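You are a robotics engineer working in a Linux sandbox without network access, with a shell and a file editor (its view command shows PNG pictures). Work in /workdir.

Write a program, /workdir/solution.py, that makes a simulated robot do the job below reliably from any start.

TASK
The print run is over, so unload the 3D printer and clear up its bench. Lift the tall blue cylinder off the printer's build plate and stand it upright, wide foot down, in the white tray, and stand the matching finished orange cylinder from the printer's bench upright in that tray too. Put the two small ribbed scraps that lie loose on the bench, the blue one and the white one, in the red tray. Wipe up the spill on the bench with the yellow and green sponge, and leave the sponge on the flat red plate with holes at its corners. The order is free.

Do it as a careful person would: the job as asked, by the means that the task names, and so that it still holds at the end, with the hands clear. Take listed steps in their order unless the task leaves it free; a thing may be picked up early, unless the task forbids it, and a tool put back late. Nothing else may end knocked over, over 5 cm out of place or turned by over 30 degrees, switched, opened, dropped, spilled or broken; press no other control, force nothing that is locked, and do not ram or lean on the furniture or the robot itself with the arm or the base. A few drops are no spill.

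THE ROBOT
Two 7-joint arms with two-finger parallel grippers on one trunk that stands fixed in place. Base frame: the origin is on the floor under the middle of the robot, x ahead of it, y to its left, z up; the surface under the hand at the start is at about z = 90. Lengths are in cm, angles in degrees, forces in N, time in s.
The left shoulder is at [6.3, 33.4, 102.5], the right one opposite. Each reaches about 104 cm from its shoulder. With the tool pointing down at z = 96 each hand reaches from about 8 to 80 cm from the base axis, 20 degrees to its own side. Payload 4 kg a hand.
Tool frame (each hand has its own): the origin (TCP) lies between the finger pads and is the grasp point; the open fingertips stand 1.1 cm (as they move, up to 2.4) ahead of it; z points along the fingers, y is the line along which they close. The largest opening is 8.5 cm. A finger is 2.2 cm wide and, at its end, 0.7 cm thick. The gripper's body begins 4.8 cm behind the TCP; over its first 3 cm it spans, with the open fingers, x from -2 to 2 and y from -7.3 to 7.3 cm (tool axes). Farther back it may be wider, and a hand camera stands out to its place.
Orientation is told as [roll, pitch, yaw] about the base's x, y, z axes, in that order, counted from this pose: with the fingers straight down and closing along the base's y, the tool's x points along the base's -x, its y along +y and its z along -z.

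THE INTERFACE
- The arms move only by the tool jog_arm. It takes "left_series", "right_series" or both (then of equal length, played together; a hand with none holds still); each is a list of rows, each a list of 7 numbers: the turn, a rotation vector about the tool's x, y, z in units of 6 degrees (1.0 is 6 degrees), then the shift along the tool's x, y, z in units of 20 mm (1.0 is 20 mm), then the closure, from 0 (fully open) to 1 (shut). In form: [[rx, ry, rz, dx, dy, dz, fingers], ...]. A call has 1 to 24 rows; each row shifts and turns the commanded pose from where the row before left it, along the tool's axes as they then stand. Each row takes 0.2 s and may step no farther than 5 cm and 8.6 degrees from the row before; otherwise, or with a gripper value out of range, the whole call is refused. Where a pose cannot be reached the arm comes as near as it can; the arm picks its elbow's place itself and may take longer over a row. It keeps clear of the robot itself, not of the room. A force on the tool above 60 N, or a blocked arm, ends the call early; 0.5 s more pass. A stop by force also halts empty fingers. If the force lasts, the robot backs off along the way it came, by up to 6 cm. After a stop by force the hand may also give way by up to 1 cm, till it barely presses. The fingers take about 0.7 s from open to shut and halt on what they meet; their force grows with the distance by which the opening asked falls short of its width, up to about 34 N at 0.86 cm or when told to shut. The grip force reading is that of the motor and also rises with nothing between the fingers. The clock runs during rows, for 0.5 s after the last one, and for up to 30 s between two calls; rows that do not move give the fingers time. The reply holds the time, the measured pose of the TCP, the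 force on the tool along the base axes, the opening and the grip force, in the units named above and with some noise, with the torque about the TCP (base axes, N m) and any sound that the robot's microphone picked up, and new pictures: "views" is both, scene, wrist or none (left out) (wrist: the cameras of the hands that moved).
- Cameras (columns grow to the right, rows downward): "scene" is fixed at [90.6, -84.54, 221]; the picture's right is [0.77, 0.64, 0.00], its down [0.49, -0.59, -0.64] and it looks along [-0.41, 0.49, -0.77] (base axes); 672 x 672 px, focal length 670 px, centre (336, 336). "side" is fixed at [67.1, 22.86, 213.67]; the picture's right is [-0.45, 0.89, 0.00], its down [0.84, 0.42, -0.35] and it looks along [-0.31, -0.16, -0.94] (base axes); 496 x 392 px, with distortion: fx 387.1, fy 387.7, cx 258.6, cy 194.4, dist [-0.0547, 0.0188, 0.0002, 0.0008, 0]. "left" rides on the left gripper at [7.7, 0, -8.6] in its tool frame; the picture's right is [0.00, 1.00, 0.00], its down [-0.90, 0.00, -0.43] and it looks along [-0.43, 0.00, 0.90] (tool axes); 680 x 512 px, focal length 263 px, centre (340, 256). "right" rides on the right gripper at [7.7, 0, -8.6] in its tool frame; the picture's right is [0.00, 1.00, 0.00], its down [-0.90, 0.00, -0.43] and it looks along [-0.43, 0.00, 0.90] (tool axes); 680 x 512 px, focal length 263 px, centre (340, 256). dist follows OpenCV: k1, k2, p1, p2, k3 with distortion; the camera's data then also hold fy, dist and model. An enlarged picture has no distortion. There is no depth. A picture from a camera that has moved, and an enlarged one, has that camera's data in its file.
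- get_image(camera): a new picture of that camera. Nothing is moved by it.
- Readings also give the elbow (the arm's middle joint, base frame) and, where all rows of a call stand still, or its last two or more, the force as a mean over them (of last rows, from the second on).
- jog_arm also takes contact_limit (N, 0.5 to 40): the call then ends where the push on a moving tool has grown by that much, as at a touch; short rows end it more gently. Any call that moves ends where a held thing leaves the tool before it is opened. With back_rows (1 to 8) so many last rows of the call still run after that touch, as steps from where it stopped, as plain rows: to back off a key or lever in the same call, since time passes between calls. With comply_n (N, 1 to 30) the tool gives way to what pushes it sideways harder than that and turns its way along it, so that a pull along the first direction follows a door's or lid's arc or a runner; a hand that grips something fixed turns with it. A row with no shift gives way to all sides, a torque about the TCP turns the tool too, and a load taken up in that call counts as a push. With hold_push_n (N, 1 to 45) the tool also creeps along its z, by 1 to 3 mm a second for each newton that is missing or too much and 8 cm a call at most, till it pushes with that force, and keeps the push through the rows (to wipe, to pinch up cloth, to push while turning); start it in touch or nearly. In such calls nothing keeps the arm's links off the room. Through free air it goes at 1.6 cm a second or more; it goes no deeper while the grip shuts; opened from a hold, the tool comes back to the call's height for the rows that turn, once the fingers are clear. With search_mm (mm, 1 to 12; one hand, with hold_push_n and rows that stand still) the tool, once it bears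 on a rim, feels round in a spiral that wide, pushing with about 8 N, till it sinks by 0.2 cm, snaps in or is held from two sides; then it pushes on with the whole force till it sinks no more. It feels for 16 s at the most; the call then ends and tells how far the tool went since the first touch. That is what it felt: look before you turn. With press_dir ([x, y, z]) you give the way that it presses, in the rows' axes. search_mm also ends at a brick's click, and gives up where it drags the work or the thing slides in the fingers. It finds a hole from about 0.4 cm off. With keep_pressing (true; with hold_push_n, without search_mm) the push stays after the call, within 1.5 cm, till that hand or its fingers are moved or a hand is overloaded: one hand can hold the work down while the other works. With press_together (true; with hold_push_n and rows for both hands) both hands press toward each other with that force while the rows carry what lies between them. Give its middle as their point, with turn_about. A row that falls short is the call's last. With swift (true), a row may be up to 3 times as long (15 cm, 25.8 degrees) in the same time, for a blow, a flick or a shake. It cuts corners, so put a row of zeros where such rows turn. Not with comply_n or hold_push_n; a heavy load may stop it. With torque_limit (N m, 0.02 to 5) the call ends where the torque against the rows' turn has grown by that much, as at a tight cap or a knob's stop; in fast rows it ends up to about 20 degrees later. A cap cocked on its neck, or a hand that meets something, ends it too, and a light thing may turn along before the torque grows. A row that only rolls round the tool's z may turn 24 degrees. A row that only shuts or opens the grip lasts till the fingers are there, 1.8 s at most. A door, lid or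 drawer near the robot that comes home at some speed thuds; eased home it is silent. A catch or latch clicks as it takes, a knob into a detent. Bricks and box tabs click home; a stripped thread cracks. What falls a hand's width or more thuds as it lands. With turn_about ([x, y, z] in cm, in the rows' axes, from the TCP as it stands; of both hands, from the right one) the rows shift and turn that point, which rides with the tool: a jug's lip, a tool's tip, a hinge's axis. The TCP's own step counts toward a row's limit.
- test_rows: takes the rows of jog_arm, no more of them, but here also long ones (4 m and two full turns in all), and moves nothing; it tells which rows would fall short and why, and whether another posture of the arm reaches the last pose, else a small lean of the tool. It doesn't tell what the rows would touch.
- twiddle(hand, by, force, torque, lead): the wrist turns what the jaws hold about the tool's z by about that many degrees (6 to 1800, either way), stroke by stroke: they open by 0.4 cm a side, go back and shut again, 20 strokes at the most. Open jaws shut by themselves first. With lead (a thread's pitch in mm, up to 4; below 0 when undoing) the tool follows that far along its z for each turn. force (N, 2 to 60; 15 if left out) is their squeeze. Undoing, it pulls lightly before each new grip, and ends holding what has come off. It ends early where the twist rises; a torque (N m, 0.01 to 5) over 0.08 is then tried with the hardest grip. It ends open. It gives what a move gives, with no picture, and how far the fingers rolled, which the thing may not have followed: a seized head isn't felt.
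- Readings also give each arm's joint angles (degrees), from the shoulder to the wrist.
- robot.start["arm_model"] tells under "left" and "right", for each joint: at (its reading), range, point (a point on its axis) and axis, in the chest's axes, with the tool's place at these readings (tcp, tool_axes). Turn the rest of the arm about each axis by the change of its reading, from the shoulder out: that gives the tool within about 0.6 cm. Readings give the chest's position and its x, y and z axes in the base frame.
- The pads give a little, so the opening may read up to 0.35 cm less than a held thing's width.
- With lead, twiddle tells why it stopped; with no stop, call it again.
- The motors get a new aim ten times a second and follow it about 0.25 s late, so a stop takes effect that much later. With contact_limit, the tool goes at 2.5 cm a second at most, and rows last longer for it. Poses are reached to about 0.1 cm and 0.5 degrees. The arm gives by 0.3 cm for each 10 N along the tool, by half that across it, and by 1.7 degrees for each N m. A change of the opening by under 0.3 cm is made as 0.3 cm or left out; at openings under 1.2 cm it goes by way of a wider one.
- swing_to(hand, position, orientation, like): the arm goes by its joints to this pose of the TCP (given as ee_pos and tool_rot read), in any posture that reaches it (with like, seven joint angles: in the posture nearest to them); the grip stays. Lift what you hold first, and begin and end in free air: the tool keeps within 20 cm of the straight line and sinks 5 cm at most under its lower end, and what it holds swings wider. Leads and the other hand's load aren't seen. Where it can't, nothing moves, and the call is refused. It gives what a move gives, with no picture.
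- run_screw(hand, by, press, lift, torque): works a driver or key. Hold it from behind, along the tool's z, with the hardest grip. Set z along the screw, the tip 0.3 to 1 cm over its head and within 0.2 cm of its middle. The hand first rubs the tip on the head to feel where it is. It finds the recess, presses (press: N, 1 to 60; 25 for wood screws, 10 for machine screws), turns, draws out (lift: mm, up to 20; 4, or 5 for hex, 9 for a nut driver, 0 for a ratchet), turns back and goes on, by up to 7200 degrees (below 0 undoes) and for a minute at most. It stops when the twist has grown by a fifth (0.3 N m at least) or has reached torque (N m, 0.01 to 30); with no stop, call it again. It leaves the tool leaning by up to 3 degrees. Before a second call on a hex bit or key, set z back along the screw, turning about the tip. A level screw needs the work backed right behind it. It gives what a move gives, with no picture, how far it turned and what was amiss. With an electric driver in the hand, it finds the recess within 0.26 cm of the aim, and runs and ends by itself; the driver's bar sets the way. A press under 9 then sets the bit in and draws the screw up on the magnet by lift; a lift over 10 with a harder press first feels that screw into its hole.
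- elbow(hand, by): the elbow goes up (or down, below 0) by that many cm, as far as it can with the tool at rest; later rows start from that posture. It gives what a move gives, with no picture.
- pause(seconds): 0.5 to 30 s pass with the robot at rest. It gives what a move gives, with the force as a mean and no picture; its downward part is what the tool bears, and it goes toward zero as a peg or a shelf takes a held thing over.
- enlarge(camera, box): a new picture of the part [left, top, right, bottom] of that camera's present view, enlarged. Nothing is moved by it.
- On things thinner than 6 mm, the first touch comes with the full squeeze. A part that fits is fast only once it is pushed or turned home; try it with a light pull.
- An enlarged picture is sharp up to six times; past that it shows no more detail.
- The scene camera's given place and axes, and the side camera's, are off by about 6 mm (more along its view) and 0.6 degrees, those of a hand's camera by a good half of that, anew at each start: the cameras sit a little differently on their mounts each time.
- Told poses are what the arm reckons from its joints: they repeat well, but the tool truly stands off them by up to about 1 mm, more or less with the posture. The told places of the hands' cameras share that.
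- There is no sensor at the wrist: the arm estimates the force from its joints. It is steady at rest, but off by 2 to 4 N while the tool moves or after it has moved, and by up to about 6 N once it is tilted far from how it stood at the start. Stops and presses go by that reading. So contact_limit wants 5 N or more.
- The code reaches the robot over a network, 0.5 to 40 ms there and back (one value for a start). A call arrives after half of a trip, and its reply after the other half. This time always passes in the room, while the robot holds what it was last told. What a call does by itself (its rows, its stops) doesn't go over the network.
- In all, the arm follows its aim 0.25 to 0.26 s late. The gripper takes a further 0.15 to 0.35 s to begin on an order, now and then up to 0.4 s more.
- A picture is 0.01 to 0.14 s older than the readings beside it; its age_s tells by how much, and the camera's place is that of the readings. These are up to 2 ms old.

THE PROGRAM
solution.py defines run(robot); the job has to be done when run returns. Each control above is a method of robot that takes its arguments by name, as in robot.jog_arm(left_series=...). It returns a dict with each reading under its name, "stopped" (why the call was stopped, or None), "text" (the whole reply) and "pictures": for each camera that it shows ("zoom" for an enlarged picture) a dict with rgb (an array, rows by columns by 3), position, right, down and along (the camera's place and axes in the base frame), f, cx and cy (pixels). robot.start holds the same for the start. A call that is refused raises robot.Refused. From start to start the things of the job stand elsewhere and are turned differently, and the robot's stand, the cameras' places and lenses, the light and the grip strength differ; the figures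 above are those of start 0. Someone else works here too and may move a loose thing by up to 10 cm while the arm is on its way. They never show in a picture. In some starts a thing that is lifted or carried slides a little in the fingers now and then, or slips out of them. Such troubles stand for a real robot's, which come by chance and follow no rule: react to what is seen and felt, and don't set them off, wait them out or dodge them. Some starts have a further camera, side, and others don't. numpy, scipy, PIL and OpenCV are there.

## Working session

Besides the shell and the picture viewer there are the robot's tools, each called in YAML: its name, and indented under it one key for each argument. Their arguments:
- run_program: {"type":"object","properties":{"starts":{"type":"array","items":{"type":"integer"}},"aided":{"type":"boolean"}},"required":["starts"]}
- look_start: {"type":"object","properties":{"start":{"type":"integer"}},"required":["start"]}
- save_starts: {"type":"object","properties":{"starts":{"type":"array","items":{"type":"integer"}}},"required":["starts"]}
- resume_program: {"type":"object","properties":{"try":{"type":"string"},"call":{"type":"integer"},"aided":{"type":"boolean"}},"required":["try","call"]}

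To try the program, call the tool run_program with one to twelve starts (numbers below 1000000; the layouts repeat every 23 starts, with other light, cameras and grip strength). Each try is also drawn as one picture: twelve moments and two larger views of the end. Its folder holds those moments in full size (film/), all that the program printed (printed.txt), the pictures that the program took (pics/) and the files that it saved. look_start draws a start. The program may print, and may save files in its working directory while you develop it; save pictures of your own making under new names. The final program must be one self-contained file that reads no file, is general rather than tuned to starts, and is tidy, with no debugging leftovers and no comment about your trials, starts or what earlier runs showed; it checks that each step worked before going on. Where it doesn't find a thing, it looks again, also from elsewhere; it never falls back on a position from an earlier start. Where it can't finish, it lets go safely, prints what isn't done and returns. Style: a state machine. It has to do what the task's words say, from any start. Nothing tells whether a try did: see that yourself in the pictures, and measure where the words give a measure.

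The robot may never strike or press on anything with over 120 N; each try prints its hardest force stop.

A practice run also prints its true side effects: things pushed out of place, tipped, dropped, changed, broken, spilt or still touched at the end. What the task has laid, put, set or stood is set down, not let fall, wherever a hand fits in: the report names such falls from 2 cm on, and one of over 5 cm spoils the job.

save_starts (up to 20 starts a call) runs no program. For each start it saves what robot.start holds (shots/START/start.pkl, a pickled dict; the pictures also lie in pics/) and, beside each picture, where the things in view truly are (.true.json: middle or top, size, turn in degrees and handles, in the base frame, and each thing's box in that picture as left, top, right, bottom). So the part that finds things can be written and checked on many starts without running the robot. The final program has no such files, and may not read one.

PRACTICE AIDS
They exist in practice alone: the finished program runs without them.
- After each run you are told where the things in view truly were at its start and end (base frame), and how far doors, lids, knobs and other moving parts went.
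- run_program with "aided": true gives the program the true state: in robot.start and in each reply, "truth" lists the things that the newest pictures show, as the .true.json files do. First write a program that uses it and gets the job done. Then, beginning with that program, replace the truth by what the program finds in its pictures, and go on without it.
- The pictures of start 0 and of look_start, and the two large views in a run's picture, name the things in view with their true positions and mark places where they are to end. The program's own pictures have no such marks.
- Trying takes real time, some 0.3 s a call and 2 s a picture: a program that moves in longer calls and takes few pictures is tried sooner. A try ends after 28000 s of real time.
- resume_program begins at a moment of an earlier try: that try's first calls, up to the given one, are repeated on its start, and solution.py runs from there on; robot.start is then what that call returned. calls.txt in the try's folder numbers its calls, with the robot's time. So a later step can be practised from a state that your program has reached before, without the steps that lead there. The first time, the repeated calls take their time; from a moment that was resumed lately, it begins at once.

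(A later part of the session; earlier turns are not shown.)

```bash
cd /workdir && cat src/4_arm.py src/5_plans.py
```

```text
# ---------------------------------------------------------------------------- the arms

UPPER_ARM, FOREARM, WRIST_TO_TCP = 42.08, 31.43, 30.95
BENCH_TOP = Block(np.array([60.0, 0.0]), 0, (50, 200), 0, BENCH)
MAST = Block(np.zeros(2), 0, (0, 0), 0, 200, 6)


@dataclass(eq=False)
class Plan:
    """A pose for the tool, the straight way in to it, and the opening of the fingers there."""
    pose: Pose
    way_in: np.ndarray
    opening: float
    cost: float

    @property
    def hover(self):
        return self.pose.shifted(-self.way_in)

    def resembles(self, other):
        near = np.linalg.norm(self.pose.origin - other.pose.origin) < 3.5
        return near and angle_between(self.pose.axes, other.pose.axes) < 25


def pinched(thing, tool):
    """The thing in the tool's frame as closing fingers leave it: square to the pads and midway between them."""
    pose = tool.inverse() @ thing.pose
    up = pose.axes[:, 2]
    pose = Pose(np.zeros(3), Rotation.from_rotvec(np.cross(up, unit(up * (1, 0, 1)))).as_matrix()) @ pose
    return Thing(thing.name, pose.shifted(pose.origin * (0, -1, 0)))


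def ways_between(start, end, passable):
    """Passable chains of stances: first the plain ones that rise over things, then ones found by search."""
    top = max(start[2], end[2])
    lifts = sorted(itertools.product((0, 3, 6, 10, 15, 21), (0, 7, -7, 14, -14)), key=lambda p: p[0] + abs(p[1]) / 3)
    plain = [[]] + [[np.array([stance[0] - back, stance[1], top + rise, *stance[3:]]) for stance in (start, end)]
                    for rise, back in lifts]
    chains = ([start, *vias, end] for vias in plain)
    yield from itertools.islice((chain for chain in chains if passable(*chain)), 2)
    dice = np.random.default_rng(0)
    while (chain := search_way(start, end, passable, dice)) is not None:
        short = [chain[0]]
        while len(chain) > 1:
            skip = next(i for i in range(len(chain) - 1, 0, -1) if i == 1 or passable(chain[0], chain[i]))
            chain = chain[skip:]
            short.append(chain[0])
        yield short


def search_way(start, end, passable, dice):
    """Grow a tree of passable steps from either end till the two can be joined."""
    weights = np.array([1, 1, 1, 0.25, 0.35, 0.35])
    trees = [[[start]], [[end]]]

    def nearest(tree, stance):
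        return min(tree, key=lambda branch: np.linalg.norm((branch[-1] - stance) * weights))
    for turn in range(400):
        target = start + dice.uniform(-0.1, 1.1, 6) * (end - start)
        target += dice.normal((0, 0, 6, 0, 0, 0), (10, 10, 6, 35, 18, 18))
        branch = nearest(trees[turn % 2], target)
        step = (target - branch[-1]) * min(1, dice.uniform(4, 20) / np.linalg.norm((target - branch[-1]) * weights))
        if passable(branch[-1], branch[-1] + step):
            branch = branch + [branch[-1] + step]
            trees[turn % 2].append(branch)
            other = nearest(trees[1 - turn % 2], branch[-1])
            if passable(branch[-1], other[-1]):
                return (branch + other[::-1])[::-1 if turn % 2 else 1]
    return None


class Arm:
    """One arm: its readings, its moves and its camera."""

    def __init__(self, robot, hand):
        self.robot, self.hand, self.side = robot, hand, SIDE[hand]
        self.shoulder = np.add(robot.start["chest position"], robot.start["arm_model"][hand]["point"][1])
        self.closure = 0.0
        self.held = None
        self.way_out, self.failures = [], []
        self.mount = None
        self.read(robot.start)

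    def read(self, reply):
        turn = Rotation.from_euler("xyz", reply[self.hand + "_tool_rot"], degrees=True)
        self.tool = Pose(np.array(reply[self.hand + "_ee_pos"], float), turn.as_matrix() @ FINGERS_DOWN)
        self.width = reply[self.hand + "_width"]
        self.joints = reply[self.hand + "_joint angles"]
        self.elbow = np.array(reply[self.hand + "_elbow"], float)

    def settle(self):
        self.read(self.robot.pause(seconds=0.5))

    def look(self):
        picture = self.robot.get_image(camera=self.hand)["pictures"][self.hand]
        return View(picture, self.tool, self.width, self.mount)

    def load(self):
        """The held thing where it is now."""
        return Thing(self.held.name, self.tool @ self.held.pose)

    def take_load(self, thing):
        self.held = Thing(thing.name, self.tool.inverse() @ thing.pose)

    def cloud(self, opening=None):
        hand = hand_cloud(round(self.width if opening is None else opening, 1))
        return hand if self.held is None else np.vstack([hand, self.held.skin()])

    def blocks(self):
        """The arm as an obstacle for the other one."""
        joints = [self.shoulder - 15 * UP, self.elbow, self.wrist(self.tool), self.tool.outward((0, 0, -5))]
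        beads = np.vstack([np.linspace(a, b, 5) for a, b in zip(joints, joints[1:])])
        return [Block(bead, 0, (0, 0), bead[2] - 9, bead[2] + 9, 9) for bead in beads]

    # -- postures

    @staticmethod
    def wrist(pose):
        return pose.outward((0, 0, -WRIST_TO_TCP))

    def highest_elbow(self, pose):
        reach = self.wrist(pose) - self.shoulder
        span = np.linalg.norm(reach)
        along = min((UPPER_ARM ** 2 - FOREARM ** 2 + span ** 2) / (2 * span), UPPER_ARM)
        upward = unit(UP * span ** 2 - reach[2] * reach)
        return self.shoulder + along * reach / span + np.sqrt(UPPER_ARM ** 2 - along ** 2) * upward

    def slack(self, pose):
        """By how many degrees the joints keep off their limits in this pose, with the elbow up."""
        wrist = self.wrist(pose)
        reach = wrist - self.shoulder
        span = np.linalg.norm(reach)
        off_trunk = max(wrist[0] - 7, self.side * wrist[1] - 45)
        stretch = 6 * min(span - 27, UPPER_ARM + FOREARM - 1.5 - span, off_trunk)
        if stretch < -6:
            return stretch
        normal = heading(bearing(reach) + 90)
        forearm = unit(wrist - self.highest_elbow(pose))
        hinge = unit(np.cross(forearm, pose.axes[:, 2]))
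        bend, roll, twist = np.degrees(np.arccos(np.clip(
            [forearm @ pose.axes[:, 2], hinge @ normal, -hinge @ pose.axes[:, 1]], -1, 1)))
        return min(stretch, 2 * (115 - bend), bend - 15, 168 - roll, 168 - twist)

    def stance(self, pose):
        """A pose as [x, y, z, twist, lean x, lean y]. The twist counts from where the last joint runs out."""
        pointing = pose.axes[:, 2]
        lean = np.degrees(np.arccos(np.clip(-pointing[2], -1, 1))) * unit(pointing[:2])
        yaw = bearing(-(tip_over(lean).T @ pose.axes)[:, 0])
        return np.array([*pose.origin, (yaw - bearing(self.wrist(pose) - self.shoulder)) % 360, *lean])

    def present_stance(self):
        stance = self.stance(self.tool)
        stance[3] += 360 * round((180 - self.side * self.joints[6] - stance[3]) / 360)
        return stance

    def pose_of(self, stance):
        wrist = self.wrist(Pose(stance[:3], attitude(0, stance[4:])))
        return Pose(stance[:3], attitude(stance[3] + bearing(wrist - self.shoulder), stance[4:]))

    # -- planning

    def ranked(self, plans, blocks, least, plenty):
        """The plans that the arm can follow with `least` room or more, the best first."""
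        heap = [(plan.cost, number, 0, plan) for number, plan in enumerate(plans)]
        heapq.heapify(heap)
        twist = self.stance(self.tool)[3]
        while heap:
            cost, number, checks, plan = heapq.heappop(heap)
            if checks == 0:
                slack = min(self.slack(plan.pose), self.slack(plan.hover))
                if slack > 0:
                    cost += max(0, 25 - slack) / 25 + self.effort(self.stance(plan.hover)[3] - twist)
                    cost += 3 * sum(plan.resembles(failure) for failure in self.failures)
                    heapq.heappush(heap, (cost, number, 1, plan))
            elif checks == 1:
                room = self.room(plan, blocks, least, plenty)
                if room >= least:
                    heapq.heappush(heap, (cost + 4 * (plenty - room) / plenty, number, 2, plan))
            else:
                yield replace(plan, cost=cost)

    def effort(self, twist):
        """The cost of twisting the hand so far; a level hand would turn its load upside down by it."""
        if self.held is None:
            return abs(twist) / 300
        return abs(twist) / 120 + 20 * (abs(twist) > 100 and self.tool.axes[2, 2] > -0.5)

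    def imagined(self, plan, thing):
        """This arm as it would be after taking the thing by that plan."""
        arm = copy.copy(self)
        arm.tool, arm.held, arm.width = plan.hover, pinched(thing, plan.pose), 3.0
        return arm

    def room(self, plan, blocks, least, plenty):
        cloud = self.cloud(plan.opening)
        points = plan.pose.outward(cloud)
        if points[cloud[:, 2] < -6, 2].min() < BENCH + 0.8:
            return -1
        room = clearance(points, blocks, plenty)
        if room < least:
            return room
        shares = np.linspace(0, 1, 2 + int(np.linalg.norm(plan.way_in) / 1.5))[1:]
        return min(room, clearance(points - shares[:, None, None] * plan.way_in, blocks, plenty).min())

    def sweep(self, start, end):
        """The poses, a row apart, from one stance to another."""
        count = int(max(np.linalg.norm(end[:3] - start[:3]) / 3.3, np.abs(end - start)[3:].max() / 7)) + 1
        while True:
            poses = [self.pose_of(stance) for stance in np.linspace(start, end, count + 1)]
            turn = max(angle_between(a.axes, b.axes) for a, b in zip(poses, poses[1:]))
            if turn < 7.5 or count > 150:
                return poses
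            count = int(count * turn / 7) + 1

    def route(self, goal, blocks, onward=(), least_x=-np.inf, margin=2.5):
        """Poses that lead to the goal clear of everything, with the onward poses then in reach; or None."""
        start, end, cloud = self.present_stance(), self.stance(goal), self.cloud()
        least_x = min(least_x, start[0], end[0])
        blocks = blocks + [BENCH_TOP]
        ends = [(pose.origin, clearance(pose.outward(cloud), blocks, margin)) for pose in (self.tool, goal)]
        if ends[1][1] < -0.5:
            return None
        least_slack = min(0, self.slack(self.tool) - 2)

        def passable(*stances):
            if any(stance[0] < least_x for stance in stances):
                return False
            for poses in (self.sweep(a, b) for a, b in zip(stances, stances[1:])):
                if any(self.slack(pose) < least_slack for pose in poses):
                    return False
                points = np.array([pose.outward(cloud) for pose in poses])
                origins = np.array([pose.origin for pose in poses])
                wanted = np.min([room + 0.15 * np.linalg.norm(origins - origin, axis=1) for origin, room in ends], 0)
                wanted = np.minimum(wanted, margin) - 0.15
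                points = np.concatenate([points, (points[1:] + points[:-1]) / 2])
                if np.any(clearance(points, blocks, margin) < np.r_[wanted, np.minimum(wanted[1:], wanted[:-1]) - 0.1]):
                    return False
            return True

        for stances in itertools.islice(ways_between(start, end, passable), 4):
            poses = [pose for a, b in zip(stances, stances[1:]) for pose in self.sweep(a, b)[1:]]
            if self.reaches(poses, onward):
                return poses
        return None

    def reaches(self, poses, onward):
        picked = [*poses[::-1][::len(poses) // 22 + 1][::-1], *onward]
        try:
            reply = self.robot.test_rows(**{self.hand + "_series": self.rows(picked)})
        except self.robot.Refused:
            return True
        return "fall short" not in reply["text"]

    # -- moving

    def rows(self, poses):
        return [[*map(float, turn_between(a.axes, b.axes) / 6), *map(float, a.inward(b.origin) / 2), self.closure]
                for a, b in zip([self.tool, *poses], poses)]

    def jog(self, rows, **options):
        """Play the rows; gives the reason if they were stopped."""
        try:
            reply = self.robot.jog_arm(**{self.hand + "_series": rows}, **options)
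        except self.robot.Refused as refusal:
            raise Setback(f"the move was refused: {refusal}") from refusal
        self.read(reply)
        return reply["stopped"]

    def follow(self, poses, **options):
        for first in range(0, len(poses), 24):
            part = poses[first:first + 24]
            stopped = self.jog(self.rows(part), **options)
            if stopped:
                return stopped
            leeway = 2.5 if "hold_push_n" in options else 1.0
            if np.linalg.norm(self.tool.origin - part[-1].origin) > leeway \
                    or angle_between(self.tool.axes, part[-1].axes) > 3:
                return "the arm fell short"
        return None

    def line(self, goal, step):
        shift, turn = goal.origin - self.tool.origin, turn_between(self.tool.axes, goal.axes)
        count = int(max(np.linalg.norm(shift) / step, np.linalg.norm(turn) / 5)) + 1
        return [Pose(self.tool.origin + share * shift,
                     self.tool.axes @ Rotation.from_rotvec(share * turn, degrees=True).as_matrix())
                for share in np.arange(1, count + 1) / count]

    def move(self, poses, **options):
        stopped = self.follow(poses, **options)
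        if stopped:
            raise Setback(stopped)

    def travel(self, poses):
        """Move through free air with the elbow kept up; a level hand lets it sag soonest."""
        count = 8 if min(self.wrist(pose)[2] for pose in poses) < 118 else 24
        for first in range(0, len(poses), count):
            self.raise_elbow()
            self.move(poses[first:first + count])
        self.raise_elbow()

    @property
    def sag(self):
        return float(self.highest_elbow(self.tool)[2] - self.elbow[2])

    def raise_elbow(self):
        if self.sag > 4:
            with suppress(self.robot.Refused):
                self.read(self.robot.elbow(hand=self.hand, by=min(self.sag, 20)))
        if self.drooping:
            raise Setback("the elbow hangs too low to go on")

    @property
    def drooping(self):
        return self.sag > 15 and self.elbow[2] < BENCH + 20

    @property
    def twisted(self):
        """Whether the shoulder's first and third joints have wound up against each other."""
        return not -65 < self.joints[0] + self.joints[2] < 112

    @property
    def regular(self):
        """Whether the upper arm leans toward the hand, and the wrist is bent the usual way."""
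        return self.joints[1] > 0 and abs(self.joints[2]) < 60 and self.joints[5] > 20

    def threshold(self, pose):
        """A pose with the fingers down from which the hand gets to this level one by hardly more than tipping up."""
        outward = heading(bearing(self.wrist(pose) - self.shoulder))
        x, y, _ = self.shoulder + 38 * outward
        return self.pose_of(np.array([x, y, 122, np.clip(self.stance(pose)[3], 25, 335), 0, 0]))

    def untwist(self, ahead=0):
        """With the fingers down, swing to the plain posture, the first joint so many degrees ahead inward."""
        reach = self.wrist(self.tool) - self.shoulder
        tilt = 90 - np.degrees(np.arcsin((self.highest_elbow(self.tool) - self.shoulder)[2] / UPPER_ARM))
        like = [ahead - self.side * bearing(reach), float(tilt), ahead, self.joints[3], 0,
                180 - float(tilt) - self.joints[3], self.side * (180 - float(self.present_stance()[3]))]
        turn = Rotation.from_matrix(self.tool.axes @ FINGERS_DOWN).as_euler("xyz", degrees=True)
        with suppress(self.robot.Refused):
            self.read(self.robot.swing_to(hand=self.hand, position=self.tool.origin.tolist(),
                                          orientation=turn.tolist(), like=like))

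    def slide(self, goal, step=1.5, **options):
        self.move(self.line(goal, step), **options)

    def feel(self, goal, step, force):
        """Move gently toward the goal till something is touched; gives the way that is left."""
        stopped = self.follow(self.line(goal, step), contact_limit=force)
        if stopped and "as much as was asked" not in stopped:
            raise Setback(stopped)
        return float(np.linalg.norm(goal.origin - self.tool.origin))

    def fingers(self, opening, by_way_of=()):
        closures = np.clip(1 - np.array([*by_way_of, opening, opening]) / FULLY_OPEN, 0, 1).tolist()
        if abs(closures[-1] - self.closure) > 0.01:
            self.closure = closures[-1]
            self.jog([[0.0] * 6 + [closure] for closure in closures])

    def back_out(self):
        """Leave a tight place by the way that was noted on going in."""
        while self.way_out:
            self.slide(self.way_out[0])
            self.way_out.pop(0)


# ---------------------------------------------------------------------------- ways to look, grasp, wipe and set down

CAMERA_IN_TOOL = np.array([7.7, 0.0, -8.6])
SPONGE_SQUEEZED, SPONGE_LET_GO, CYLINDER_LET_GO = 4.9, 7.6, 6.0


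def landmarks(thing):
    """A few points of a thing that a view of it should show."""
    if thing.name == SPILL:
        return thing.outline
    if thing.name in CYLINDERS:
        return thing.pose.outward([3 * UP, CYLINDER_HEIGHT * UP])
    length, width, height = SIZE[thing.name]
    return thing.pose.outward(lattice((-0.5, 0, 0.5), (-0.5, 0, 0.5), [1]) * (length, width, height))


def viewpoints(arm, points, distance, blocks, pitches=(0, 18, -15, 35)):
    """Poses from which the camera shows the points above the fingers, with little in between."""
    target = points.mean(0)
    sight = unit((0.03 if arm.held else -0.14, 0, 1))
    for yaw, pitch, roll in itertools.product(range(0, 360, 20), pitches, (0, 20, -20)):
        axes = attitude(yaw, pitch * heading(yaw) + roll * heading(yaw + 90))
        camera = target - distance * axes @ sight
        pose = Pose(camera - axes @ CAMERA_IN_TOOL, axes)
        hidden = hidden_share(camera, points, blocks)
        way = np.linalg.norm(pose.origin - arm.tool.origin)
        yield Plan(pose, np.zeros(3), arm.width, 8 * hidden + (abs(pitch - pitches[0]) + abs(roll)) / 25 + way / 100)


def distinct_plans(plans, count):
    """The first few plans that differ from each other in the tool's attitude."""
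    kept = []
    for plan in itertools.islice(plans, 40):
        if all(angle_between(plan.pose.axes, other.pose.axes) > 12 for other in kept):
            kept.append(plan)
        if len(kept) == count:
            break
    return kept


def scrap_grasps(scrap):
    """Pinch the scrap low with the fingertips, leaning away from whatever stands near."""
    for yaw, pitch in itertools.product(range(0, 360, 10), (0, 10, -10, 20, -20, 30, -30)):
        closing, axes = heading(yaw + 90), attitude(yaw, pitch * heading(yaw))
        across = (scrap.outline - scrap.pose.origin) @ closing
        width = max(float(np.ptp(across)), 2.0)
        pad = lattice(np.linspace(-1, 1, 9), [0], fingertip(2.0) - np.linspace(0, 1, 5)) @ axes.T
        bite = pad[pad[:, 2] < pad[:, 2].min() + 0.7].mean(0)
        origin = scrap.pose.origin + closing * (across.min() + across.max()) / 2 - bite
        origin[2] = scrap.pose.origin[2] + 0.23 - pad[:, 2].min()
        askew = abs((yaw - scrap.yaw + 90) % 180 - 90)
        cost = abs(pitch) / 15 + min(askew, 110 - askew) / 70
        for spare, offset in itertools.product((1.0, 0.7, 0.45), (0, 0.4, -0.4)):
            for way_in in (7 * axes[:, 2], -7 * UP) if pitch else (-7 * UP,):
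                yield Plan(Pose(origin + offset * heading(yaw), axes), way_in, width + 2 * spare,
                           cost + 2.5 * (1 - spare) + 1.5 * abs(offset))


def scrap_presses(scrap, way):
    """Set the shut fingertips on top of the scrap, to draw it that way."""
    tips = lattice((-1, 0, 1), (-0.6, 0, 0.6), [fingertip(0)])
    for yaw, pitch, roll in itertools.product(range(0, 360, 15), (0, 12, -12, 24, -24), (0, 12, -12, 24, -24)):
        axes = attitude(yaw, pitch * heading(yaw) + roll * heading(yaw + 90))
        turned = tips @ axes.T
        lowest = turned[turned[:, 2] < turned[:, 2].min() + 0.05].mean(0)
        for offset, way_in in itertools.product((0, 0.35, 0.7, 1.0), (5 * axes[:, 2], -5 * UP)):
            top = scrap.pose.outward(SIZE[scrap.name][2] * UP) + offset * unit(way)
            yield Plan(Pose(top - lowest, axes), way_in, 0.0, abs(pitch) / 30 + abs(roll) / 16 + 3 * offset ** 2)


def sponge_grasps(sponge):
    """Take the sponge by its long sides, from straight above if the arm can."""
    for half_turn, pitch, roll in itertools.product((0, 180), (0, 12, -12, 24, -24), (0, 8, -8, 15, -15)):
        axes = attitude(sponge.yaw + half_turn, pitch * heading(sponge.yaw) + roll * heading(sponge.yaw + 90))
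        for offset, opening in itertools.product((0, 1, -1, 2, -2), (FULLY_OPEN, 7.6, 7.0)):
            pose = Pose(sponge.pose.outward((offset, 0, 2.0 + abs(roll) / 50)) - axes[:, 2], axes)
            cost = 0.6 * abs(offset) + 0.5 * (FULLY_OPEN - opening) + abs(pitch) / 10 + abs(roll) / 5
            yield Plan(pose, 9 * axes[:, 2], opening, cost)


def standing_cylinder_grasps(cylinder):
    """Take the stem from above."""
    for yaw, pitch, opening in itertools.product(range(0, 360, 15), (0, 12, -12), (7.5, 6.0, 5.0)):
        axes = attitude(yaw, pitch * heading(yaw))
        pose = Pose(cylinder.pose.outward((CYLINDER_HEIGHT - 3.0) * UP), axes)
        yield Plan(pose, -9.5 * UP, opening, abs(pitch) / 10 + 0.5 * (7.5 - opening))


def printer_grasps(cylinder, printer):
    """Reach in level under the gantry, camera below, and take the stem from the side."""
    for yaw, slant, inside in itertools.product(range(-24, 25, 2), (0, 0.5, 1), (-5.5, 0, 4, 8, 10)):
        depth = max(cylinder.pose.origin[0] - (printer.pose.origin[0] + PRINTER_FRONT + inside), 7)
        axes = attitude(yaw, 86 * heading(yaw))
        pose = Pose(cylinder.pose.origin + 10.5 * UP - 0.3 * heading(yaw), axes)
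        way_in = heading(slant * yaw)
        yield Plan(pose, way_in * depth / way_in[0], 7.0, abs(yaw) / 20 + 0.3 * (1 - slant) + (inside + 5.5) / 6)


def fallen_cylinder_grasps(cylinder):
    """Take the stem with the fingers leaning toward the foot, so that less of a turn stands it up."""
    stem = bearing(cylinder.pose.axes[:, 2])
    for half_turn, pitch, height, opening in itertools.product((0, 180), (45, 30, 15, 0), (10.5, 9.0), (6.5, 5.2)):
        axes = attitude(stem + half_turn, -pitch * heading(stem))
        origin = cylinder.pose.outward(height * UP) - 0.8 * axes[:, 2]
        lowest = (hand_cloud(3.0) @ axes.T)[:, 2].min()
        origin[2] = max(origin[2], BENCH + TRAY_FLOOR + 0.1 - lowest)
        cost = (45 - pitch) / 30 + 0.3 * (10.5 - height) + 0.4 * (6.5 - opening)
        yield Plan(Pose(origin, axes), -8 * UP, opening, cost)


def loose_set_downs(held, places, opening):
    """Any attitude will do, as long as the thing is let go just over one of the places, each (point, cost)."""
    cloud = np.vstack([held.skin(), hand_cloud(2.0)])
    for yaw, pitch in itertools.product(range(0, 360, 20), (0, 15, -15, 30, -30)):
        axes = attitude(yaw, pitch * heading(yaw))
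        lowest = axes @ held.middle * (1, 1, 0) + ((cloud @ axes.T)[:, 2].min() - 0.2) * UP
        tilt = np.degrees(np.arccos(min(1, (axes @ held.pose.axes)[2, 2])))
        for point, cost in places:
            yield Plan(Pose(point - lowest, axes), -4.1 * UP, opening, cost + tilt / 40 + abs(pitch) / 60)


def upright_set_downs(held, places, rise, opening):
    """Tool poses that stand the held thing at one of the places, each given as (origin, yaw, cost)."""
    back = held.pose.inverse()
    for origin, yaw, cost in places:
        yield Plan(Pose(origin, spin(yaw)) @ back, -rise * UP, opening, cost)


def tray_places(tray, other):
    """Places for a cylinder, toward an end of the white tray and well away from the other cylinder."""
    for x, y in itertools.product((5.5, -5.5, 4.0, -4.0, 6.3, -6.3, 2, -2), (0, 1.5, -1.5)):
        origin = tray.pose.outward((x, y, TRAY_FLOOR))
        if all(np.linalg.norm((origin - thing.pose.origin)[:2]) > 7.5 for thing in other):
            for yaw in range(0, 360, 10):
                yield origin, yaw, 0.3 * abs(abs(x) - 5.5) + 0.2 * abs(y)


def wiping_lanes(arm, stain, blocks):
    """Straight strokes across the sponge's width that sweep over all of the stain: [(from, to), ...]."""
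    length, width, _ = SIZE[SPONGE]
    back, cloud = arm.held.pose.inverse(), arm.cloud()
    cloud = cloud[cloud[:, 2] > -9.5]
    middle, now = stain.mean(0), arm.present_stance()[3]
    best = (np.inf, [])
    for yaw in range(0, 360, 15):
        frame = Pose(middle, spin(yaw))
        local = frame.inward(stain)
        steps = np.arange(local[:, 1].min() - 2, local[:, 1].max() + 2.1, 0.5)
        first, last = local[:, 0].min(), local[:, 0].max()
        lanes = []
        for offset in np.arange(first + 1, last + 0.5, 1.0) if last - first > 2 else (0, 1.5, -1.5):
            poses = [Pose(frame.outward((offset, step, 0)), frame.axes) @ back for step in steps]
            if min(arm.slack(poses[0]), arm.slack(poses[-1])) < 4:
                continue
            free = clearance(np.array([pose.outward(cloud) for pose in poses]), blocks, 1) > 0.7
            runs, count = ndimage.label(free)
            if count:
                run = np.flatnonzero(runs == np.bincount(runs)[1:].argmax() + 1)
                rubbed = (np.abs(local[:, 1:2] - steps[run]) < width / 2).sum(1) * 0.5
                rubbed *= np.clip(length / 2 - np.abs(local[:, 0] - offset), 0, 1)
                lanes.append((rubbed, (poses[run[0]], poses[run[-1]])))
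        wanting, chosen = np.full(len(stain), 4.0), []
        while lanes and len(chosen) < 4:
            rubbed, ends = max(lanes, key=lambda lane: np.minimum(lane[0], wanting).sum())
            if np.minimum(rubbed, wanting).sum() < 1:
                break
            wanting, chosen = np.maximum(wanting - rubbed, 0), chosen + [ends]
        if chosen:
            cost = 20 * np.mean(wanting ** 2) + 0.2 * len(chosen) + abs(arm.stance(chosen[0][0])[3] - now) / 300
            best = min(best, (cost, chosen), key=lambda pair: pair[0])
    return best[1]
```

```bash
cd /workdir && ls runs/039_start314 && sed -n 60,110p runs/039_start314/calls.txt | cut -c1-260
```

```text
calls.txt
film
film.png
log.txt
pics
printed.txt
solution.py
views.pkl
60 98.9 s test_rows
61 99.8 s jog_arm
62 99.8 s get_image
63 100.0 s test_rows
64 105.0 s jog_arm
65 105.0 s get_image
66 108.1 s test_rows
67 113.8 s jog_arm
68 116.0 s jog_arm
69 116.1 s test_rows
70 121.4 s jog_arm
71 123.7 s jog_arm
72 125.8 s jog_arm
73 128.6 s jog_arm
74 132.1 s jog_arm
75 133.4 s jog_arm
76 134.4 s pause
77 135.4 s pause
78 136.1 s jog_arm
79 136.2 s test_rows
80 140.9 s jog_arm
81 144.3 s swing_to
82 144.3 s test_rows
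83 147.9 s jog_arm
84 147.9 s get_image
85 148.4 s test_rows
86 151.1 s jog_arm
87 151.1 s get_image
88 160.5 s pause
89 161.5 s pause
90 161.5 s test_rows
91 165.0 s jog_arm
92 165.0 s get_image
93 165.2 s test_rows
94 168.3 s jog_arm
95 168.3 s get_image
96 171.3 s test_rows
97 177.0 s jog_arm
98 180.2 s swing_to
99 180.2 s test_rows
100 185.3 s jog_arm
101 187.5 s jog_arm
102 190.0 s jog_arm
103 193.5 s jog_arm
104 194.8 s jog_arm
105 195.8 s pause
106 196.8 s pause
107 197.5 s jog_arm
108 197.6 s test_rows
109 202.9 s jog_arm
110 202.9 s test_rows
```

```bash
cd /workdir && cat dev/debug.py && cat dev/pic.py && cat dev/r.py && cat dev/k.py && head -c 6000 runs/039_start314/log.txt
```

```text
import time as _time, pickle as _pk
_LOGF=open('log.txt','w')
def _log(*a):
    _LOGF.write(' '.join(str(x) for x in a)+'\n'); _LOGF.flush()
np.set_printoptions(precision=2,suppress=True,linewidth=200)
_VIEWS=[]
LOG=[]
_pq=Patches.quality
def _quality(self,*a,**k):
    r=_pq(self,*a,**k); LOG.append(round(float(r),2)); return r
Patches.quality=_quality
_sl=scrap_like
def scrap_like(*a,**k):
    r=_sl(*a,**k); LOG.append([(round(m,1),t.middle[:2].round(),round(area(t.outline),1)) for m,t in r]); return r
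def _wrap(cls,name,after):
    f=getattr(cls,name)
    def g(self,*a,**k):
        t=_time.process_time(); r=f(self,*a,**k); after(self,r,_time.process_time()-t,*a,**k); return r
    setattr(cls,name,g)
def _desc(t): return 'None' if t is None else f'{t.pose.origin} yaw {t.yaw:.0f}'+('' if t.upright else f' axis {t.pose.axes[:,2]}')+(f' area {area(t.outline):.1f}' if t.outline is not None else '')
def _state(name):
    f=getattr(Job,name)
    def g(self):
        _log('==',name.upper(),self.name,f'call {_N[0]} cpu {_time.process_time():.0f}')
        try: return f(self)
        except Setback as e: _log('!! SETBACK',e); raise
        finally:
            _pk.dump(dict(views=_VIEWS),open('views.pkl','wb'))
    setattr(Job,name,g)
for _s in State:
    if _s is not State.END: _state(_s.name.lower())
_Q=[0]
_nm=Bench.note_moves
def _note_moves(self,view,but):
    old=dict(self.things); _Q[0]=1
    try: _nm(self,view,but)
    finally: _Q[0]=0
    for n,t in self.things.items():
        if old.get(n) is not t: _log('  MOVED',n,_desc(old[n]),'->',_desc(t))
Bench.note_moves=_note_moves
def _found(self,r,t,name,views):
    if _Q[0]: LOG.clear(); return
    _log('  find',name,_desc(r),'|',str([np.round(x,2) if isinstance(x,float) else x for x in LOG[-3:]]).replace('np.float64','').replace('array','')[:150]); LOG.clear()
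_wrap(Bench,'find',_found)
def _looked(self,r,t):
    _log(f' look {_N[0]:03d}_{self.hand}',self.present_stance().round().astype(int).tolist(),'w',self.width,'j',np.round(self.joints).astype(int).tolist())
    _VIEWS.append(dict(n=_N[0],hand=self.hand,width=self.width,mount=None if self.mount is None else (self.mount.origin,self.mount.axes),held=None if self.held is None else (self.held.name,self.held.pose.origin,self.held.pose.axes)))
_wrap(Arm,'look',_looked)
_wrap(Arm,'route',lambda self,r,t,goal,*a,**k: (r is None or t>1.5) and _log('  route',self.hand,self.stance(goal).round(),r and len(r),f'{t:.1f}s'))
_wrap(Arm,'jog',lambda self,r,t,rows,**k: r and _log('  stop',r[11:75],self.tool.origin,'w',self.width))
_wrap(Arm,'untwist',lambda self,r,t,*a,**k: _log('  UNTWIST',self.hand,np.round(self.joints).astype(int).tolist(),self.tool.origin))
_re=Arm.raise_elbow
def _raise(self):
    e=self.elbow.copy(); j=np.round(self.joints).astype(int).tolist(); _re(self)
    if self.highest_elbow(self.tool)[2]-e[2]>4: _log('  ELBOW',self.hand,e,j,'->',self.elbow,np.round(self.joints).astype(int).tolist())
Arm.raise_elbow=_raise
_wrap(Arm,'feel',lambda self,r,t,*a: _log('  feel left',round(r,2),self.tool.origin))
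_wrap(Arm,'fingers',lambda self,r,t,o,**k: _log('  fingers',round(o,2),self.width,'z',self.tool.origin[2]))
_wrap(Job,'reach',lambda self,r,t: r is State.GRIP and _log('  grasp',self.arm.hand,self.arm.stance(self.plan.pose),'open',round(self.plan.opening,2),'room',np.round(self.arm.room(self.plan,self.bench.blocks(self.name),0,3),2),f'{t:.1f}s'))
_wrap(Job,'bring_to',lambda self,r,t,arm,p: _log('  place',r and (arm.stance(self.plan.pose).round(1).tolist(),round(float(arm.room(self.plan,self.bench.blocks(PLATE),0,3)),2),round(float(self.plan.cost),1)),f'{t:.1f}s'))
_wrap(Job,'look_around',lambda self,r,t,arm: _log('  mount',arm.mount.origin,round(bearing(arm.mount.axes[:,0]),2)))
_wrap(Job,'survey',lambda self,r,t: _log('  clutter',[(b.centre.round().tolist(),np.round(b.half,1).tolist()) for b in self.bench.clutter]))
_CL=[None]
def _clutter(self,r,t,v):
    c=[(b.centre.round().tolist(),np.round(b.half).tolist()) for b in self.clutter]
    if [x[0] for x in c]!=_CL[0]: _log('  clutter now',c)
    _CL[0]=[x[0] for x in c]
_wrap(Bench,'note_ground',_clutter)
_wrap(Job,'reach_level',lambda self,r,t,arm,p: _log('  LEVEL',r,arm.hand,np.round(arm.joints).astype(int).tolist()))
_wrap(Job,'way_up',lambda self,r,t,*a: len(r)>2 and _log('  INWARD',r[0].origin,r[1].origin))
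_wrap(Job,'stroke',lambda self,r,t,arm,a,b: _log('  stroke',a.origin,b.origin))
_wrap(Job,'is_clean',lambda self,r,t,v: _log('  clean',r))
_fih=find_in_hand
def find_in_hand(view,thing):
    r=_fih(view,thing); _log('  in hand',r and (view.tool.inward(r.middle)-view.tool.inward(thing.middle),turn_between(view.tool.axes.T@thing.pose.axes,view.tool.axes.T@r.pose.axes).round()),LOG[-2:]); return r
_fl=find_litter
def find_litter(view,tray,a):
    r=_fl(view,tray,a); _log('  litter',[(b.centre.round(1).tolist(),np.round(b.half,1).tolist()) for b in r]); return r
_N=[0]
class _Robot:
    def __init__(s,r): s._r=r
    def __getattr__(s,n):
        f=getattr(s._r,n)
        if n in('start','Refused'): return f
        def g(**k):
            _N[0]+=1; r=f(**k)
            if n=='test_rows' and 'fall short' in r['text']: _log('  test:',r['text'][:200].replace('\n',' '))
            if n=='jog_arm' and 'short' in r['text']: _log('  jog:',[x[:220] for x in r['text'].split('\n') if 'short' in x])
            return r
        return g
def print(*a):
    import builtins
    _log('PRINT',*a); s=' '.join(map(str,a)); builtins.print(s if s.startswith('Not') else s[:70])
def run(robot):
    Job(_Robot(robot)).run()
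"""pic.py RUN [-crop l,t,r,b] [-k scale] [-n cols] call numbers... -> /tmp/a.png"""
import sys,glob,pickle,cv2,numpy as np
a=sys.argv[1:]; run=glob.glob(f'/workdir/runs/{a.pop(0)}*')[0]
crop=None;k=0.75;n=3;g=0.8
while a and a[0].startswith('-'):
    o=a.pop(0);v=a.pop(0)
    if o=='-crop':crop=list(map(int,v.split(',')))
    if o=='-k':k=float(v)
    if o=='-n':n=int(v)
    if o=='-g':g=float(v)
V=pickle.load(open(run+'/views.pkl','rb'))['views']
fs=sorted((f for f in glob.glob(run+'/pics/*.png') if not f.split('/')[-1].startswith('000')),key=lambda f:int(f.split('/')[-1].split('_')[0]))
m={v['n']:f for v,f in zip(V,fs)}
o=[]
for c in a:
    i=cv2.imread(m[int(c)])
    if crop:i=i[crop[1]:crop[3],crop[0]:crop[2]]
    i=cv2.resize(i,None,fx=k,fy=k,interpolation=cv2.INTER_AREA if k<1 else cv2.INTER_CUBIC)
    i=(255*(i/255.)**g).astype('uint8'); cv2.putText(i,c,(5,15),0,.5,(0,255,255),1); o.append(i)
n=min(n,len(o))
while len(o)%n:o.append(np.zeros_like(o[0]))
cv2.imwrite('/tmp/a.png',np.vstack([np.hstack(o[i:i+n]) for i in range(0,len(o),n)]))
"""replay views of a run: from r import *; R=Run('009'); v=R.view(175)"""
from d import *
import glob,pickle
class Run:
    def __init__(s,name):
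        s.dir=glob.glob(f'/workdir/runs/{name}*')[0]
        V=pickle.load(open(s.dir+'/views.pkl','rb'))['views']
        fs=sorted((f for f in glob.glob(s.dir+'/pics/*.png') if not f.split('/')[-1].startswith('000')),key=lambda f:int(f.split('/')[-1].split('_')[0]))
        s.info={v['n']:dict(v,file=f) for v,f in zip(V,fs)}
        s.mounts={v['hand']:v['mount'] for v in V if v['mount'] is not None}
        s.t={int(l.split()[0]):float(l.split()[1]) for l in open(s.dir+'/calls.txt') if l.split()[0].isdigit()}
    def view(s,n):
        i=s.info[n]; v=fview(i['file'],i['width'],Pose(*s.mounts[i['hand']]))
        v.held=None if i['held'] is None else Thing(i['held'][0],v.tool@Pose(*i['held'][1:]))
        return v
"""kinematic mock for planning tests"""
from d import *
START=pickle.load(open('/workdir/shots/0/start.pkl','rb'))
class FakeRobot:
    class Refused(Exception): pass
    start=START
def bench_of(l):
    b=Bench(); T=TRUTH[l]; c=T['blue cylinder']['centre']
    b.things[PRINTER]=flat_thing(PRINTER,c[0],c[1],0,0)
    for n,k in TN.items():
        if k not in T: continue
        t=T[k]; y=t.get('yaw') or 0
        if n==SPONGE:
            cc=np.array(t['corners']); y=bearing(cc[1]-cc[0]) if np.linalg.norm((cc[1]-cc[0])[:2])>7.5 else bearing(cc[2]-cc[1])
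        b.things[n]=flat_thing(n,*t['centre'][:2],y,BUILD_PLATE if n==BLUE_CYLINDER else BENCH)
        if n in SCRAPS: b.things[n].outline=b.things[n].pose.outward(ring(1,0.5,8)*(1.35,1.05,1))
    b.things[SPILL]=flat_thing(SPILL,c[0]-54.3,c[1]+5.3); b.things[SPILL].outline=b.things[SPILL].pose.outward(ring(3.8,0))
    b.clutter=[Block(np.array([c[0]+x,c[1]+y]),0,h,90,96.5,.2) for x,y,h in ((-28.3,-40.2,(3,1.5)),(-26.8,24.8,(1.2,1.2)),(-31.3,30.8,(1.8,1.8)),(-27,58,(4,5.4)))]
    g=map_points(BENCH); b.bare=(g[...,0]>c[0]-63)&(g[...,0]<c[0]-21)
    return b
def job_of(l):
    j=Job.__new__(Job); j.arms=[Arm(FakeRobot,h) for h in ('right','left')]; j.bench=bench_of(l)
    j.arm,j.name,j.plan=j.arms[0],None,None; j.done,j.slipped,j.tries=set(),set(),Counter(); j.wiped=False
    for a in j.arms: put(a,a.pose_of(np.array([23,a.side*58,124,100,0,0.])))
    return j
def put(a,pose):
    a.tool=pose; a.joints=list(a.joints); a.joints[6]=a.side*(180-a.stance(pose)[3])
    reach=a.wrist(pose)-a.shoulder; span=np.linalg.norm(reach); n=unit(np.cross(UP,reach)); al=(UPPER_ARM**2-FOREARM**2+span**2)/(2*span)
    a.elbow=a.shoulder+(al*reach+np.sqrt(max(0,UPPER_ARM**2-al**2))*np.cross(reach,n))/span
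ROWS=[0]
def _move(a,poses,**k):
    for p in poses:
        t=np.linalg.norm(turn_between(a.tool.axes,p.axes)); d=np.linalg.norm(p.origin-a.tool.origin)
        assert t<8.5 and d<4.9,(t,d)
        put(a,p); ROWS[0]+=1
Arm.move=_move; Arm.raise_elbow=lambda a:None; Arm.reaches=lambda a,p,o:True
def _f(a,o): a.width=max(o,3.0)
Arm.fingers=_f
== SURVEY None call 0 cpu 0
 look 005_right [35, -14, 125, 326, 0, 0] w 8.51 j [54, 8, 26, 61, -3, 112, 151]
 look 008_right [33, -45, 125, 339, 0, 0] w 8.51 j [34, -2, 57, 70, 1, 111, 159]
 look 011_right [30, -58, 125, 321, 0, 0] w 8.51 j [7, 13, 75, 62, -13, 114, 156]
  mount [-0.11 -0.38  0.27] -0.04
 look 016_left [35, 14, 125, 34, 0, 0] w 8.51 j [22, 8, -14, 60, 2, 112, 145]
 look 019_left [33, 45, 125, 22, 0, 0] w 8.51 j [-10, 0, 15, 69, 0, 111, 159]
 look 022_left [30, 58, 125, 40, 0, 0] w 8.51 j [-24, 7, 28, 61, -3, 112, 146]
  mount [ 0.12  0.12 -0.37] -0.27
  find printer [87.94 12.75  0.  ] yaw 0 | []
 look 025_right [56, -15, 122, 328, 40, 0] w 8.51 j [54, 5, 26, 84, 19, 57, 146]
  find printer [88.06 12.79  0.  ] yaw 0 | []
  find red tray [47.84 26.82 90.  ] yaw 94 | [(0.81), (0.48), (0.47)]
  find sponge [31.3  46.84 90.  ] yaw 169 | [(0.95)]
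  find red plate [51.09 55.65 90.  ] yaw 22 | [(0.0), (0.95)]
  find white tray [ 39.29 -11.84  90.  ] yaw 155 | []
  find blue cylinder None | [(0.99), (0.0)]
  find orange cylinder [ 38.51 -48.44  90.  ] yaw 0 | [(0.83), (0.83)]
  find spill [33.46 17.76 90.  ] yaw 0 area 45.4 | []
  find blue scrap [65.13 -4.07 90.  ] yaw 90 area 4.2 | [[((1.9), ([65., -4.]), 4.2)]]
  find white scrap [ 53.36 -37.77  90.  ] yaw 45 area 4.7 | [[((2.6), ([ 53., -38.]), 4.7), ((2.7), ([ 53., -38.]), 4.7), ((2.6), ([ 53., -38.]), 4.6)]]
  clutter now [([62.0, 38.0], [2.0, 1.0]), ([60.0, -28.0], [3.0, 2.0]), ([57.0, 42.0], [1.0, 1.0])]
  clutter now [([62.0, 38.0], [2.0, 1.0]), ([60.0, -28.0], [3.0, 2.0]), ([60.0, 68.0], [3.0, 6.0])]
  clutter now [([62.0, 38.0], [1.0, 1.0]), ([60.0, -28.0], [3.0, 2.0]), ([61.0, 70.0], [5.0, 6.0])]
  clutter [([62.0, 38.0], [1.2, 0.9]), ([60.0, -28.0], [2.8, 1.8]), ([61.0, 70.0], [4.4, 5.4])]
== CHOOSE None call 25 cpu 2
== FIND white scrap call 25 cpu 2
  UNTWIST right [-6, 0, 51, 71, 0, 109, 146] [ 22.96 -58.19 124.01]
 look 031_left [50, 29, 117, 46, 0, 0] w 8.51 j [7, 19, 3, 61, -1, 100, 136]
  find red tray [47.95 26.73 90.  ] yaw 94 | [(0.96)]
  litter [([51.0, 31.0], [1.2, 0.9]), ([44.3, 26.0], [1.2, 1.6])]
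 look 036_right [55, -41, 110, 309, 0, 0] w 8.51 j [8, 28, 32, 63, -14, 94, 140]
  find white scrap [ 53.59 -37.77  90.  ] yaw 59 area 4.9 | [[((3.3), ([ 54., -38.]), 4.9)]]
== REACH white scrap call 36 cpu 3
  fingers 4.11 4.13 z 110.04
  grasp right [ 53.59 -37.78  92.64 245.32   0.     0.  ] open 4.11 room 3.0 1.4s
== GRIP white scrap call 39 cpu 4
 look 040_right [54, -38, 100, 245, 0, 0] w 4.13 j [23, 30, 47, 84, -22, 75, 85]
  find white scrap [ 53.65 -37.74  90.  ] yaw 60 area 5.3 | [[((3.5), ([ 54., -38.]), 5.3)]]
  feel left 0.07 [ 53.66 -37.69  92.69]
  fingers 0 1.41 z 92.72
== CARRY white scrap call 45 cpu 4
  place ([49.4, 24.5, 93.7, 237.0, -5.2, 29.5], 0.81, 1.6) 0.1s
 look 049_right [49, 25, 98, 237, -5, 30] w 1.41 j [51, 49, 22, 53, -46, 70, 74]
  find red tray [48.02 27.11 90.  ] yaw 94 | [(0.95)]
== SET_DOWN white scrap call 49 cpu 5
  feel left 0.1 [49.39 24.6  94.95]
  feel left 0.13 [49.35 24.63 93.66]
  fingers 2.61 2.64 z 93.68
== CHECK white scrap call 53 cpu 5
 look 059_left [52, 28, 111, 47, 0, 0] w 8.51 j [9, 21, 4, 70, -2, 90, 135]
  find white scrap [49.11 25.59 90.38] yaw 105 area 4.7 | [[((3.2), ([49., 26.]), 4.7)]]
  litter [([51.0, 31.3], [1.3, 1.1]), ([44.2, 26.0], [1.4, 1.5])]
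== CHOOSE white scrap call 59 cpu 5
== FIND blue scrap call 59 cpu 5
 look 062_left [50, 29, 117, 45, 0, -1] w 8.51 j [7, 19, 4, 62, -2, 99, 137]
  find red tray [47.85 26.86 90.  ] yaw 94 | [(0.94)]
  litter [([50.9, 31.2], [1.4, 0.9]), ([49.0, 25.6], [1.5, 1.3]), ([44.2, 26.2], [1.2, 1.6])]
 look 065_left [57, -1, 108, 196, 14, -5] w 8.51 j [46, 32, 22, 59, -9, 76, -8]
  find blue scrap [65.59 -3.86 90.  ] yaw 70 area 4.0 | [[((2.9), ([66., -4.]), 4.0)]]
== REACH blue scrap call 65 cpu 5
== DRAW_OUT blue scrap call 65 cpu 7
  fingers 0 0.0 z 124.05
  stop row 10 (right hand): the force on the tool changed by as much as [64.43 -3.86 93.08] w 0.0
  feel left 0.12 [64.43 -3.86 93.08]
!! SETBACK the arm fell short
PRINT draw_out (blue scrap): the arm fell short
== RECOVER blue scrap call 75 cpu 8
== CHOOSE blue scrap call 78 cpu 8
== FIND blue scrap call 78 cpu 8
  UNTWIST right [-8, -1, 49, 71, 0, 109, 142] [ 23.03 -58.14 123.82]
 look 084_left [44, 27, 117, 190, 0, 0] w 8.51 j [38, 12, 39, 74, -7, 97, -1]
  find red tray [48.05 27.34 90.  ] yaw 94 | [(0.95)]
  litter [([44.3, 26.5], [1.5, 1.3]), ([49.2, 26.0], [1.2, 1.5]), ([51.1, 31.5], [1.1, 1.0])]
 look 087_left [57, -4, 108, 221, 15, 0] w 8.51 j [54, 38, 32, 50, -12, 83, -30]
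  find blue scrap [66.31 -3.67 90.  ] yaw 90 area 4.0 | [[((2.6), ([66., -4.]), 4.0)]]
== REACH blue scrap call 87 cpu 9
== DRAW_OUT blue scrap call 87 cpu 11
!! SETBACK there is no clear way to grasp it or to draw it out
PRINT draw_out (blue scrap): there is no clear way to grasp it or to draw it out
== RECOVER blue scrap call 87 cpu 17
== CHOOSE blue scrap call 89 cpu 17
== FIND blue scrap call 89 cpu 17
 look 092_left [46, 25, 117, 232, 0, 0] w 8.51 j [42, 14, 44, 71, -10, 98, -41]
  find red tray [47.86 27.36 90.  ] yaw 94 | [(0.94)]
  litter [([44.1, 26.5], [1.3, 1.6]), ([49.0, 26.1], [1.3, 1.5]), ([51.0, 31.4], [1.1, 0.8])]
 look 095_left [56, -1, 107, 234, 21, -14] w 8.51 j [56, 25, 36, 79, -20, 56, -39]
  find blue scrap [66.09 -3.56 90.  ] yaw 67 area 4.0 | [[((2.7), ([66., -4.]), 4.0)]]
== REACH blue scrap call 95 cpu 18
== DRAW_OUT blue scrap call 95 cpu 19
  UNTWIST left [-6, 0, 50, 71, 0, 110, -53] [ 23.05  57.93 124.12]
  fingers 0 0.0 z 123.82
  feel left 0.19 [64.6  -3.6  93.22]
!! SETBACK the arm fell short
PRINT draw_out (blue scrap): the arm fell short
== RECOVER blue scrap call 104 cpu 21
== CHOOSE blue scrap call 107 cpu 21
== FIND sponge call 107 cpu 21
 look 112_left [30, 17, 112, 235, 0, 0] w 8.51 j [28, -3, -5, 96, 0, 87, -54]
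  find spill [33.72 18.32 90.  ] yaw 0 area 46.7 | []
 look 115_left [50, 52, 114, 237, 0, 0] w 8.51 j [-8, 25, 28, 59, -12, 9
```

```bash
cd /workdir && python3 dev/pic.py 039_start314 -k 1.0 -n 2 65 87 95 && ls runs/039_start314/film && cat runs/039_start314/printed.txt && ls runs/039_start314/pics | head -50
```

```text
00_0s.png
01_23s.png
02_49s.png
03_66s.png
04_94s.png
05_121s.png
06_160s.png
07_208s.png
08_260s.png
09_315s.png
10_394s.png
11_472s.png
draw_out (blue scrap): the arm fell short
draw_out (blue scrap): there is no clear way to grasp it or to draw it
draw_out (blue scrap): the arm fell short
reach (blue scrap): there is no clear way to grasp it
reach (blue scrap): there is no clear way to grasp it
reach (blue scrap): there is no clear way to grasp it
reach (blue scrap): there is no clear way to grasp it
reach (blue scrap): there is no clear way to grasp it
reach (blue scrap): there is no clear way to grasp it
Not done: the blue scrap is not in the red tray.
000_left.json
000_left.png
000_right.json
000_right.png
000_scene.json
000_scene.png
000_side.json
000_side.png
007_right.json
007_right.png
010_right.json
010_right.png
014_right.json
014_right.png
021_left.json
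021_left.png
024_left.json
024_left.png
028_left.json
028_left.png
031_right.json
031_right.png
039_left.json
039_left.png
045_right.json
045_right.png
050_right.json
050_right.png
062_right.json
062_right.png
075_left.json
075_left.png
078_left.json
078_left.png
082_left.json
082_left.png
106_left.json
106_left.png
109_left.json
109_left.png
115_left.json
115_left.png
118_left.json
118_left.png
139_left.json
139_left.png
142_left.json
142_left.png
145_left.json
145_left.png
```

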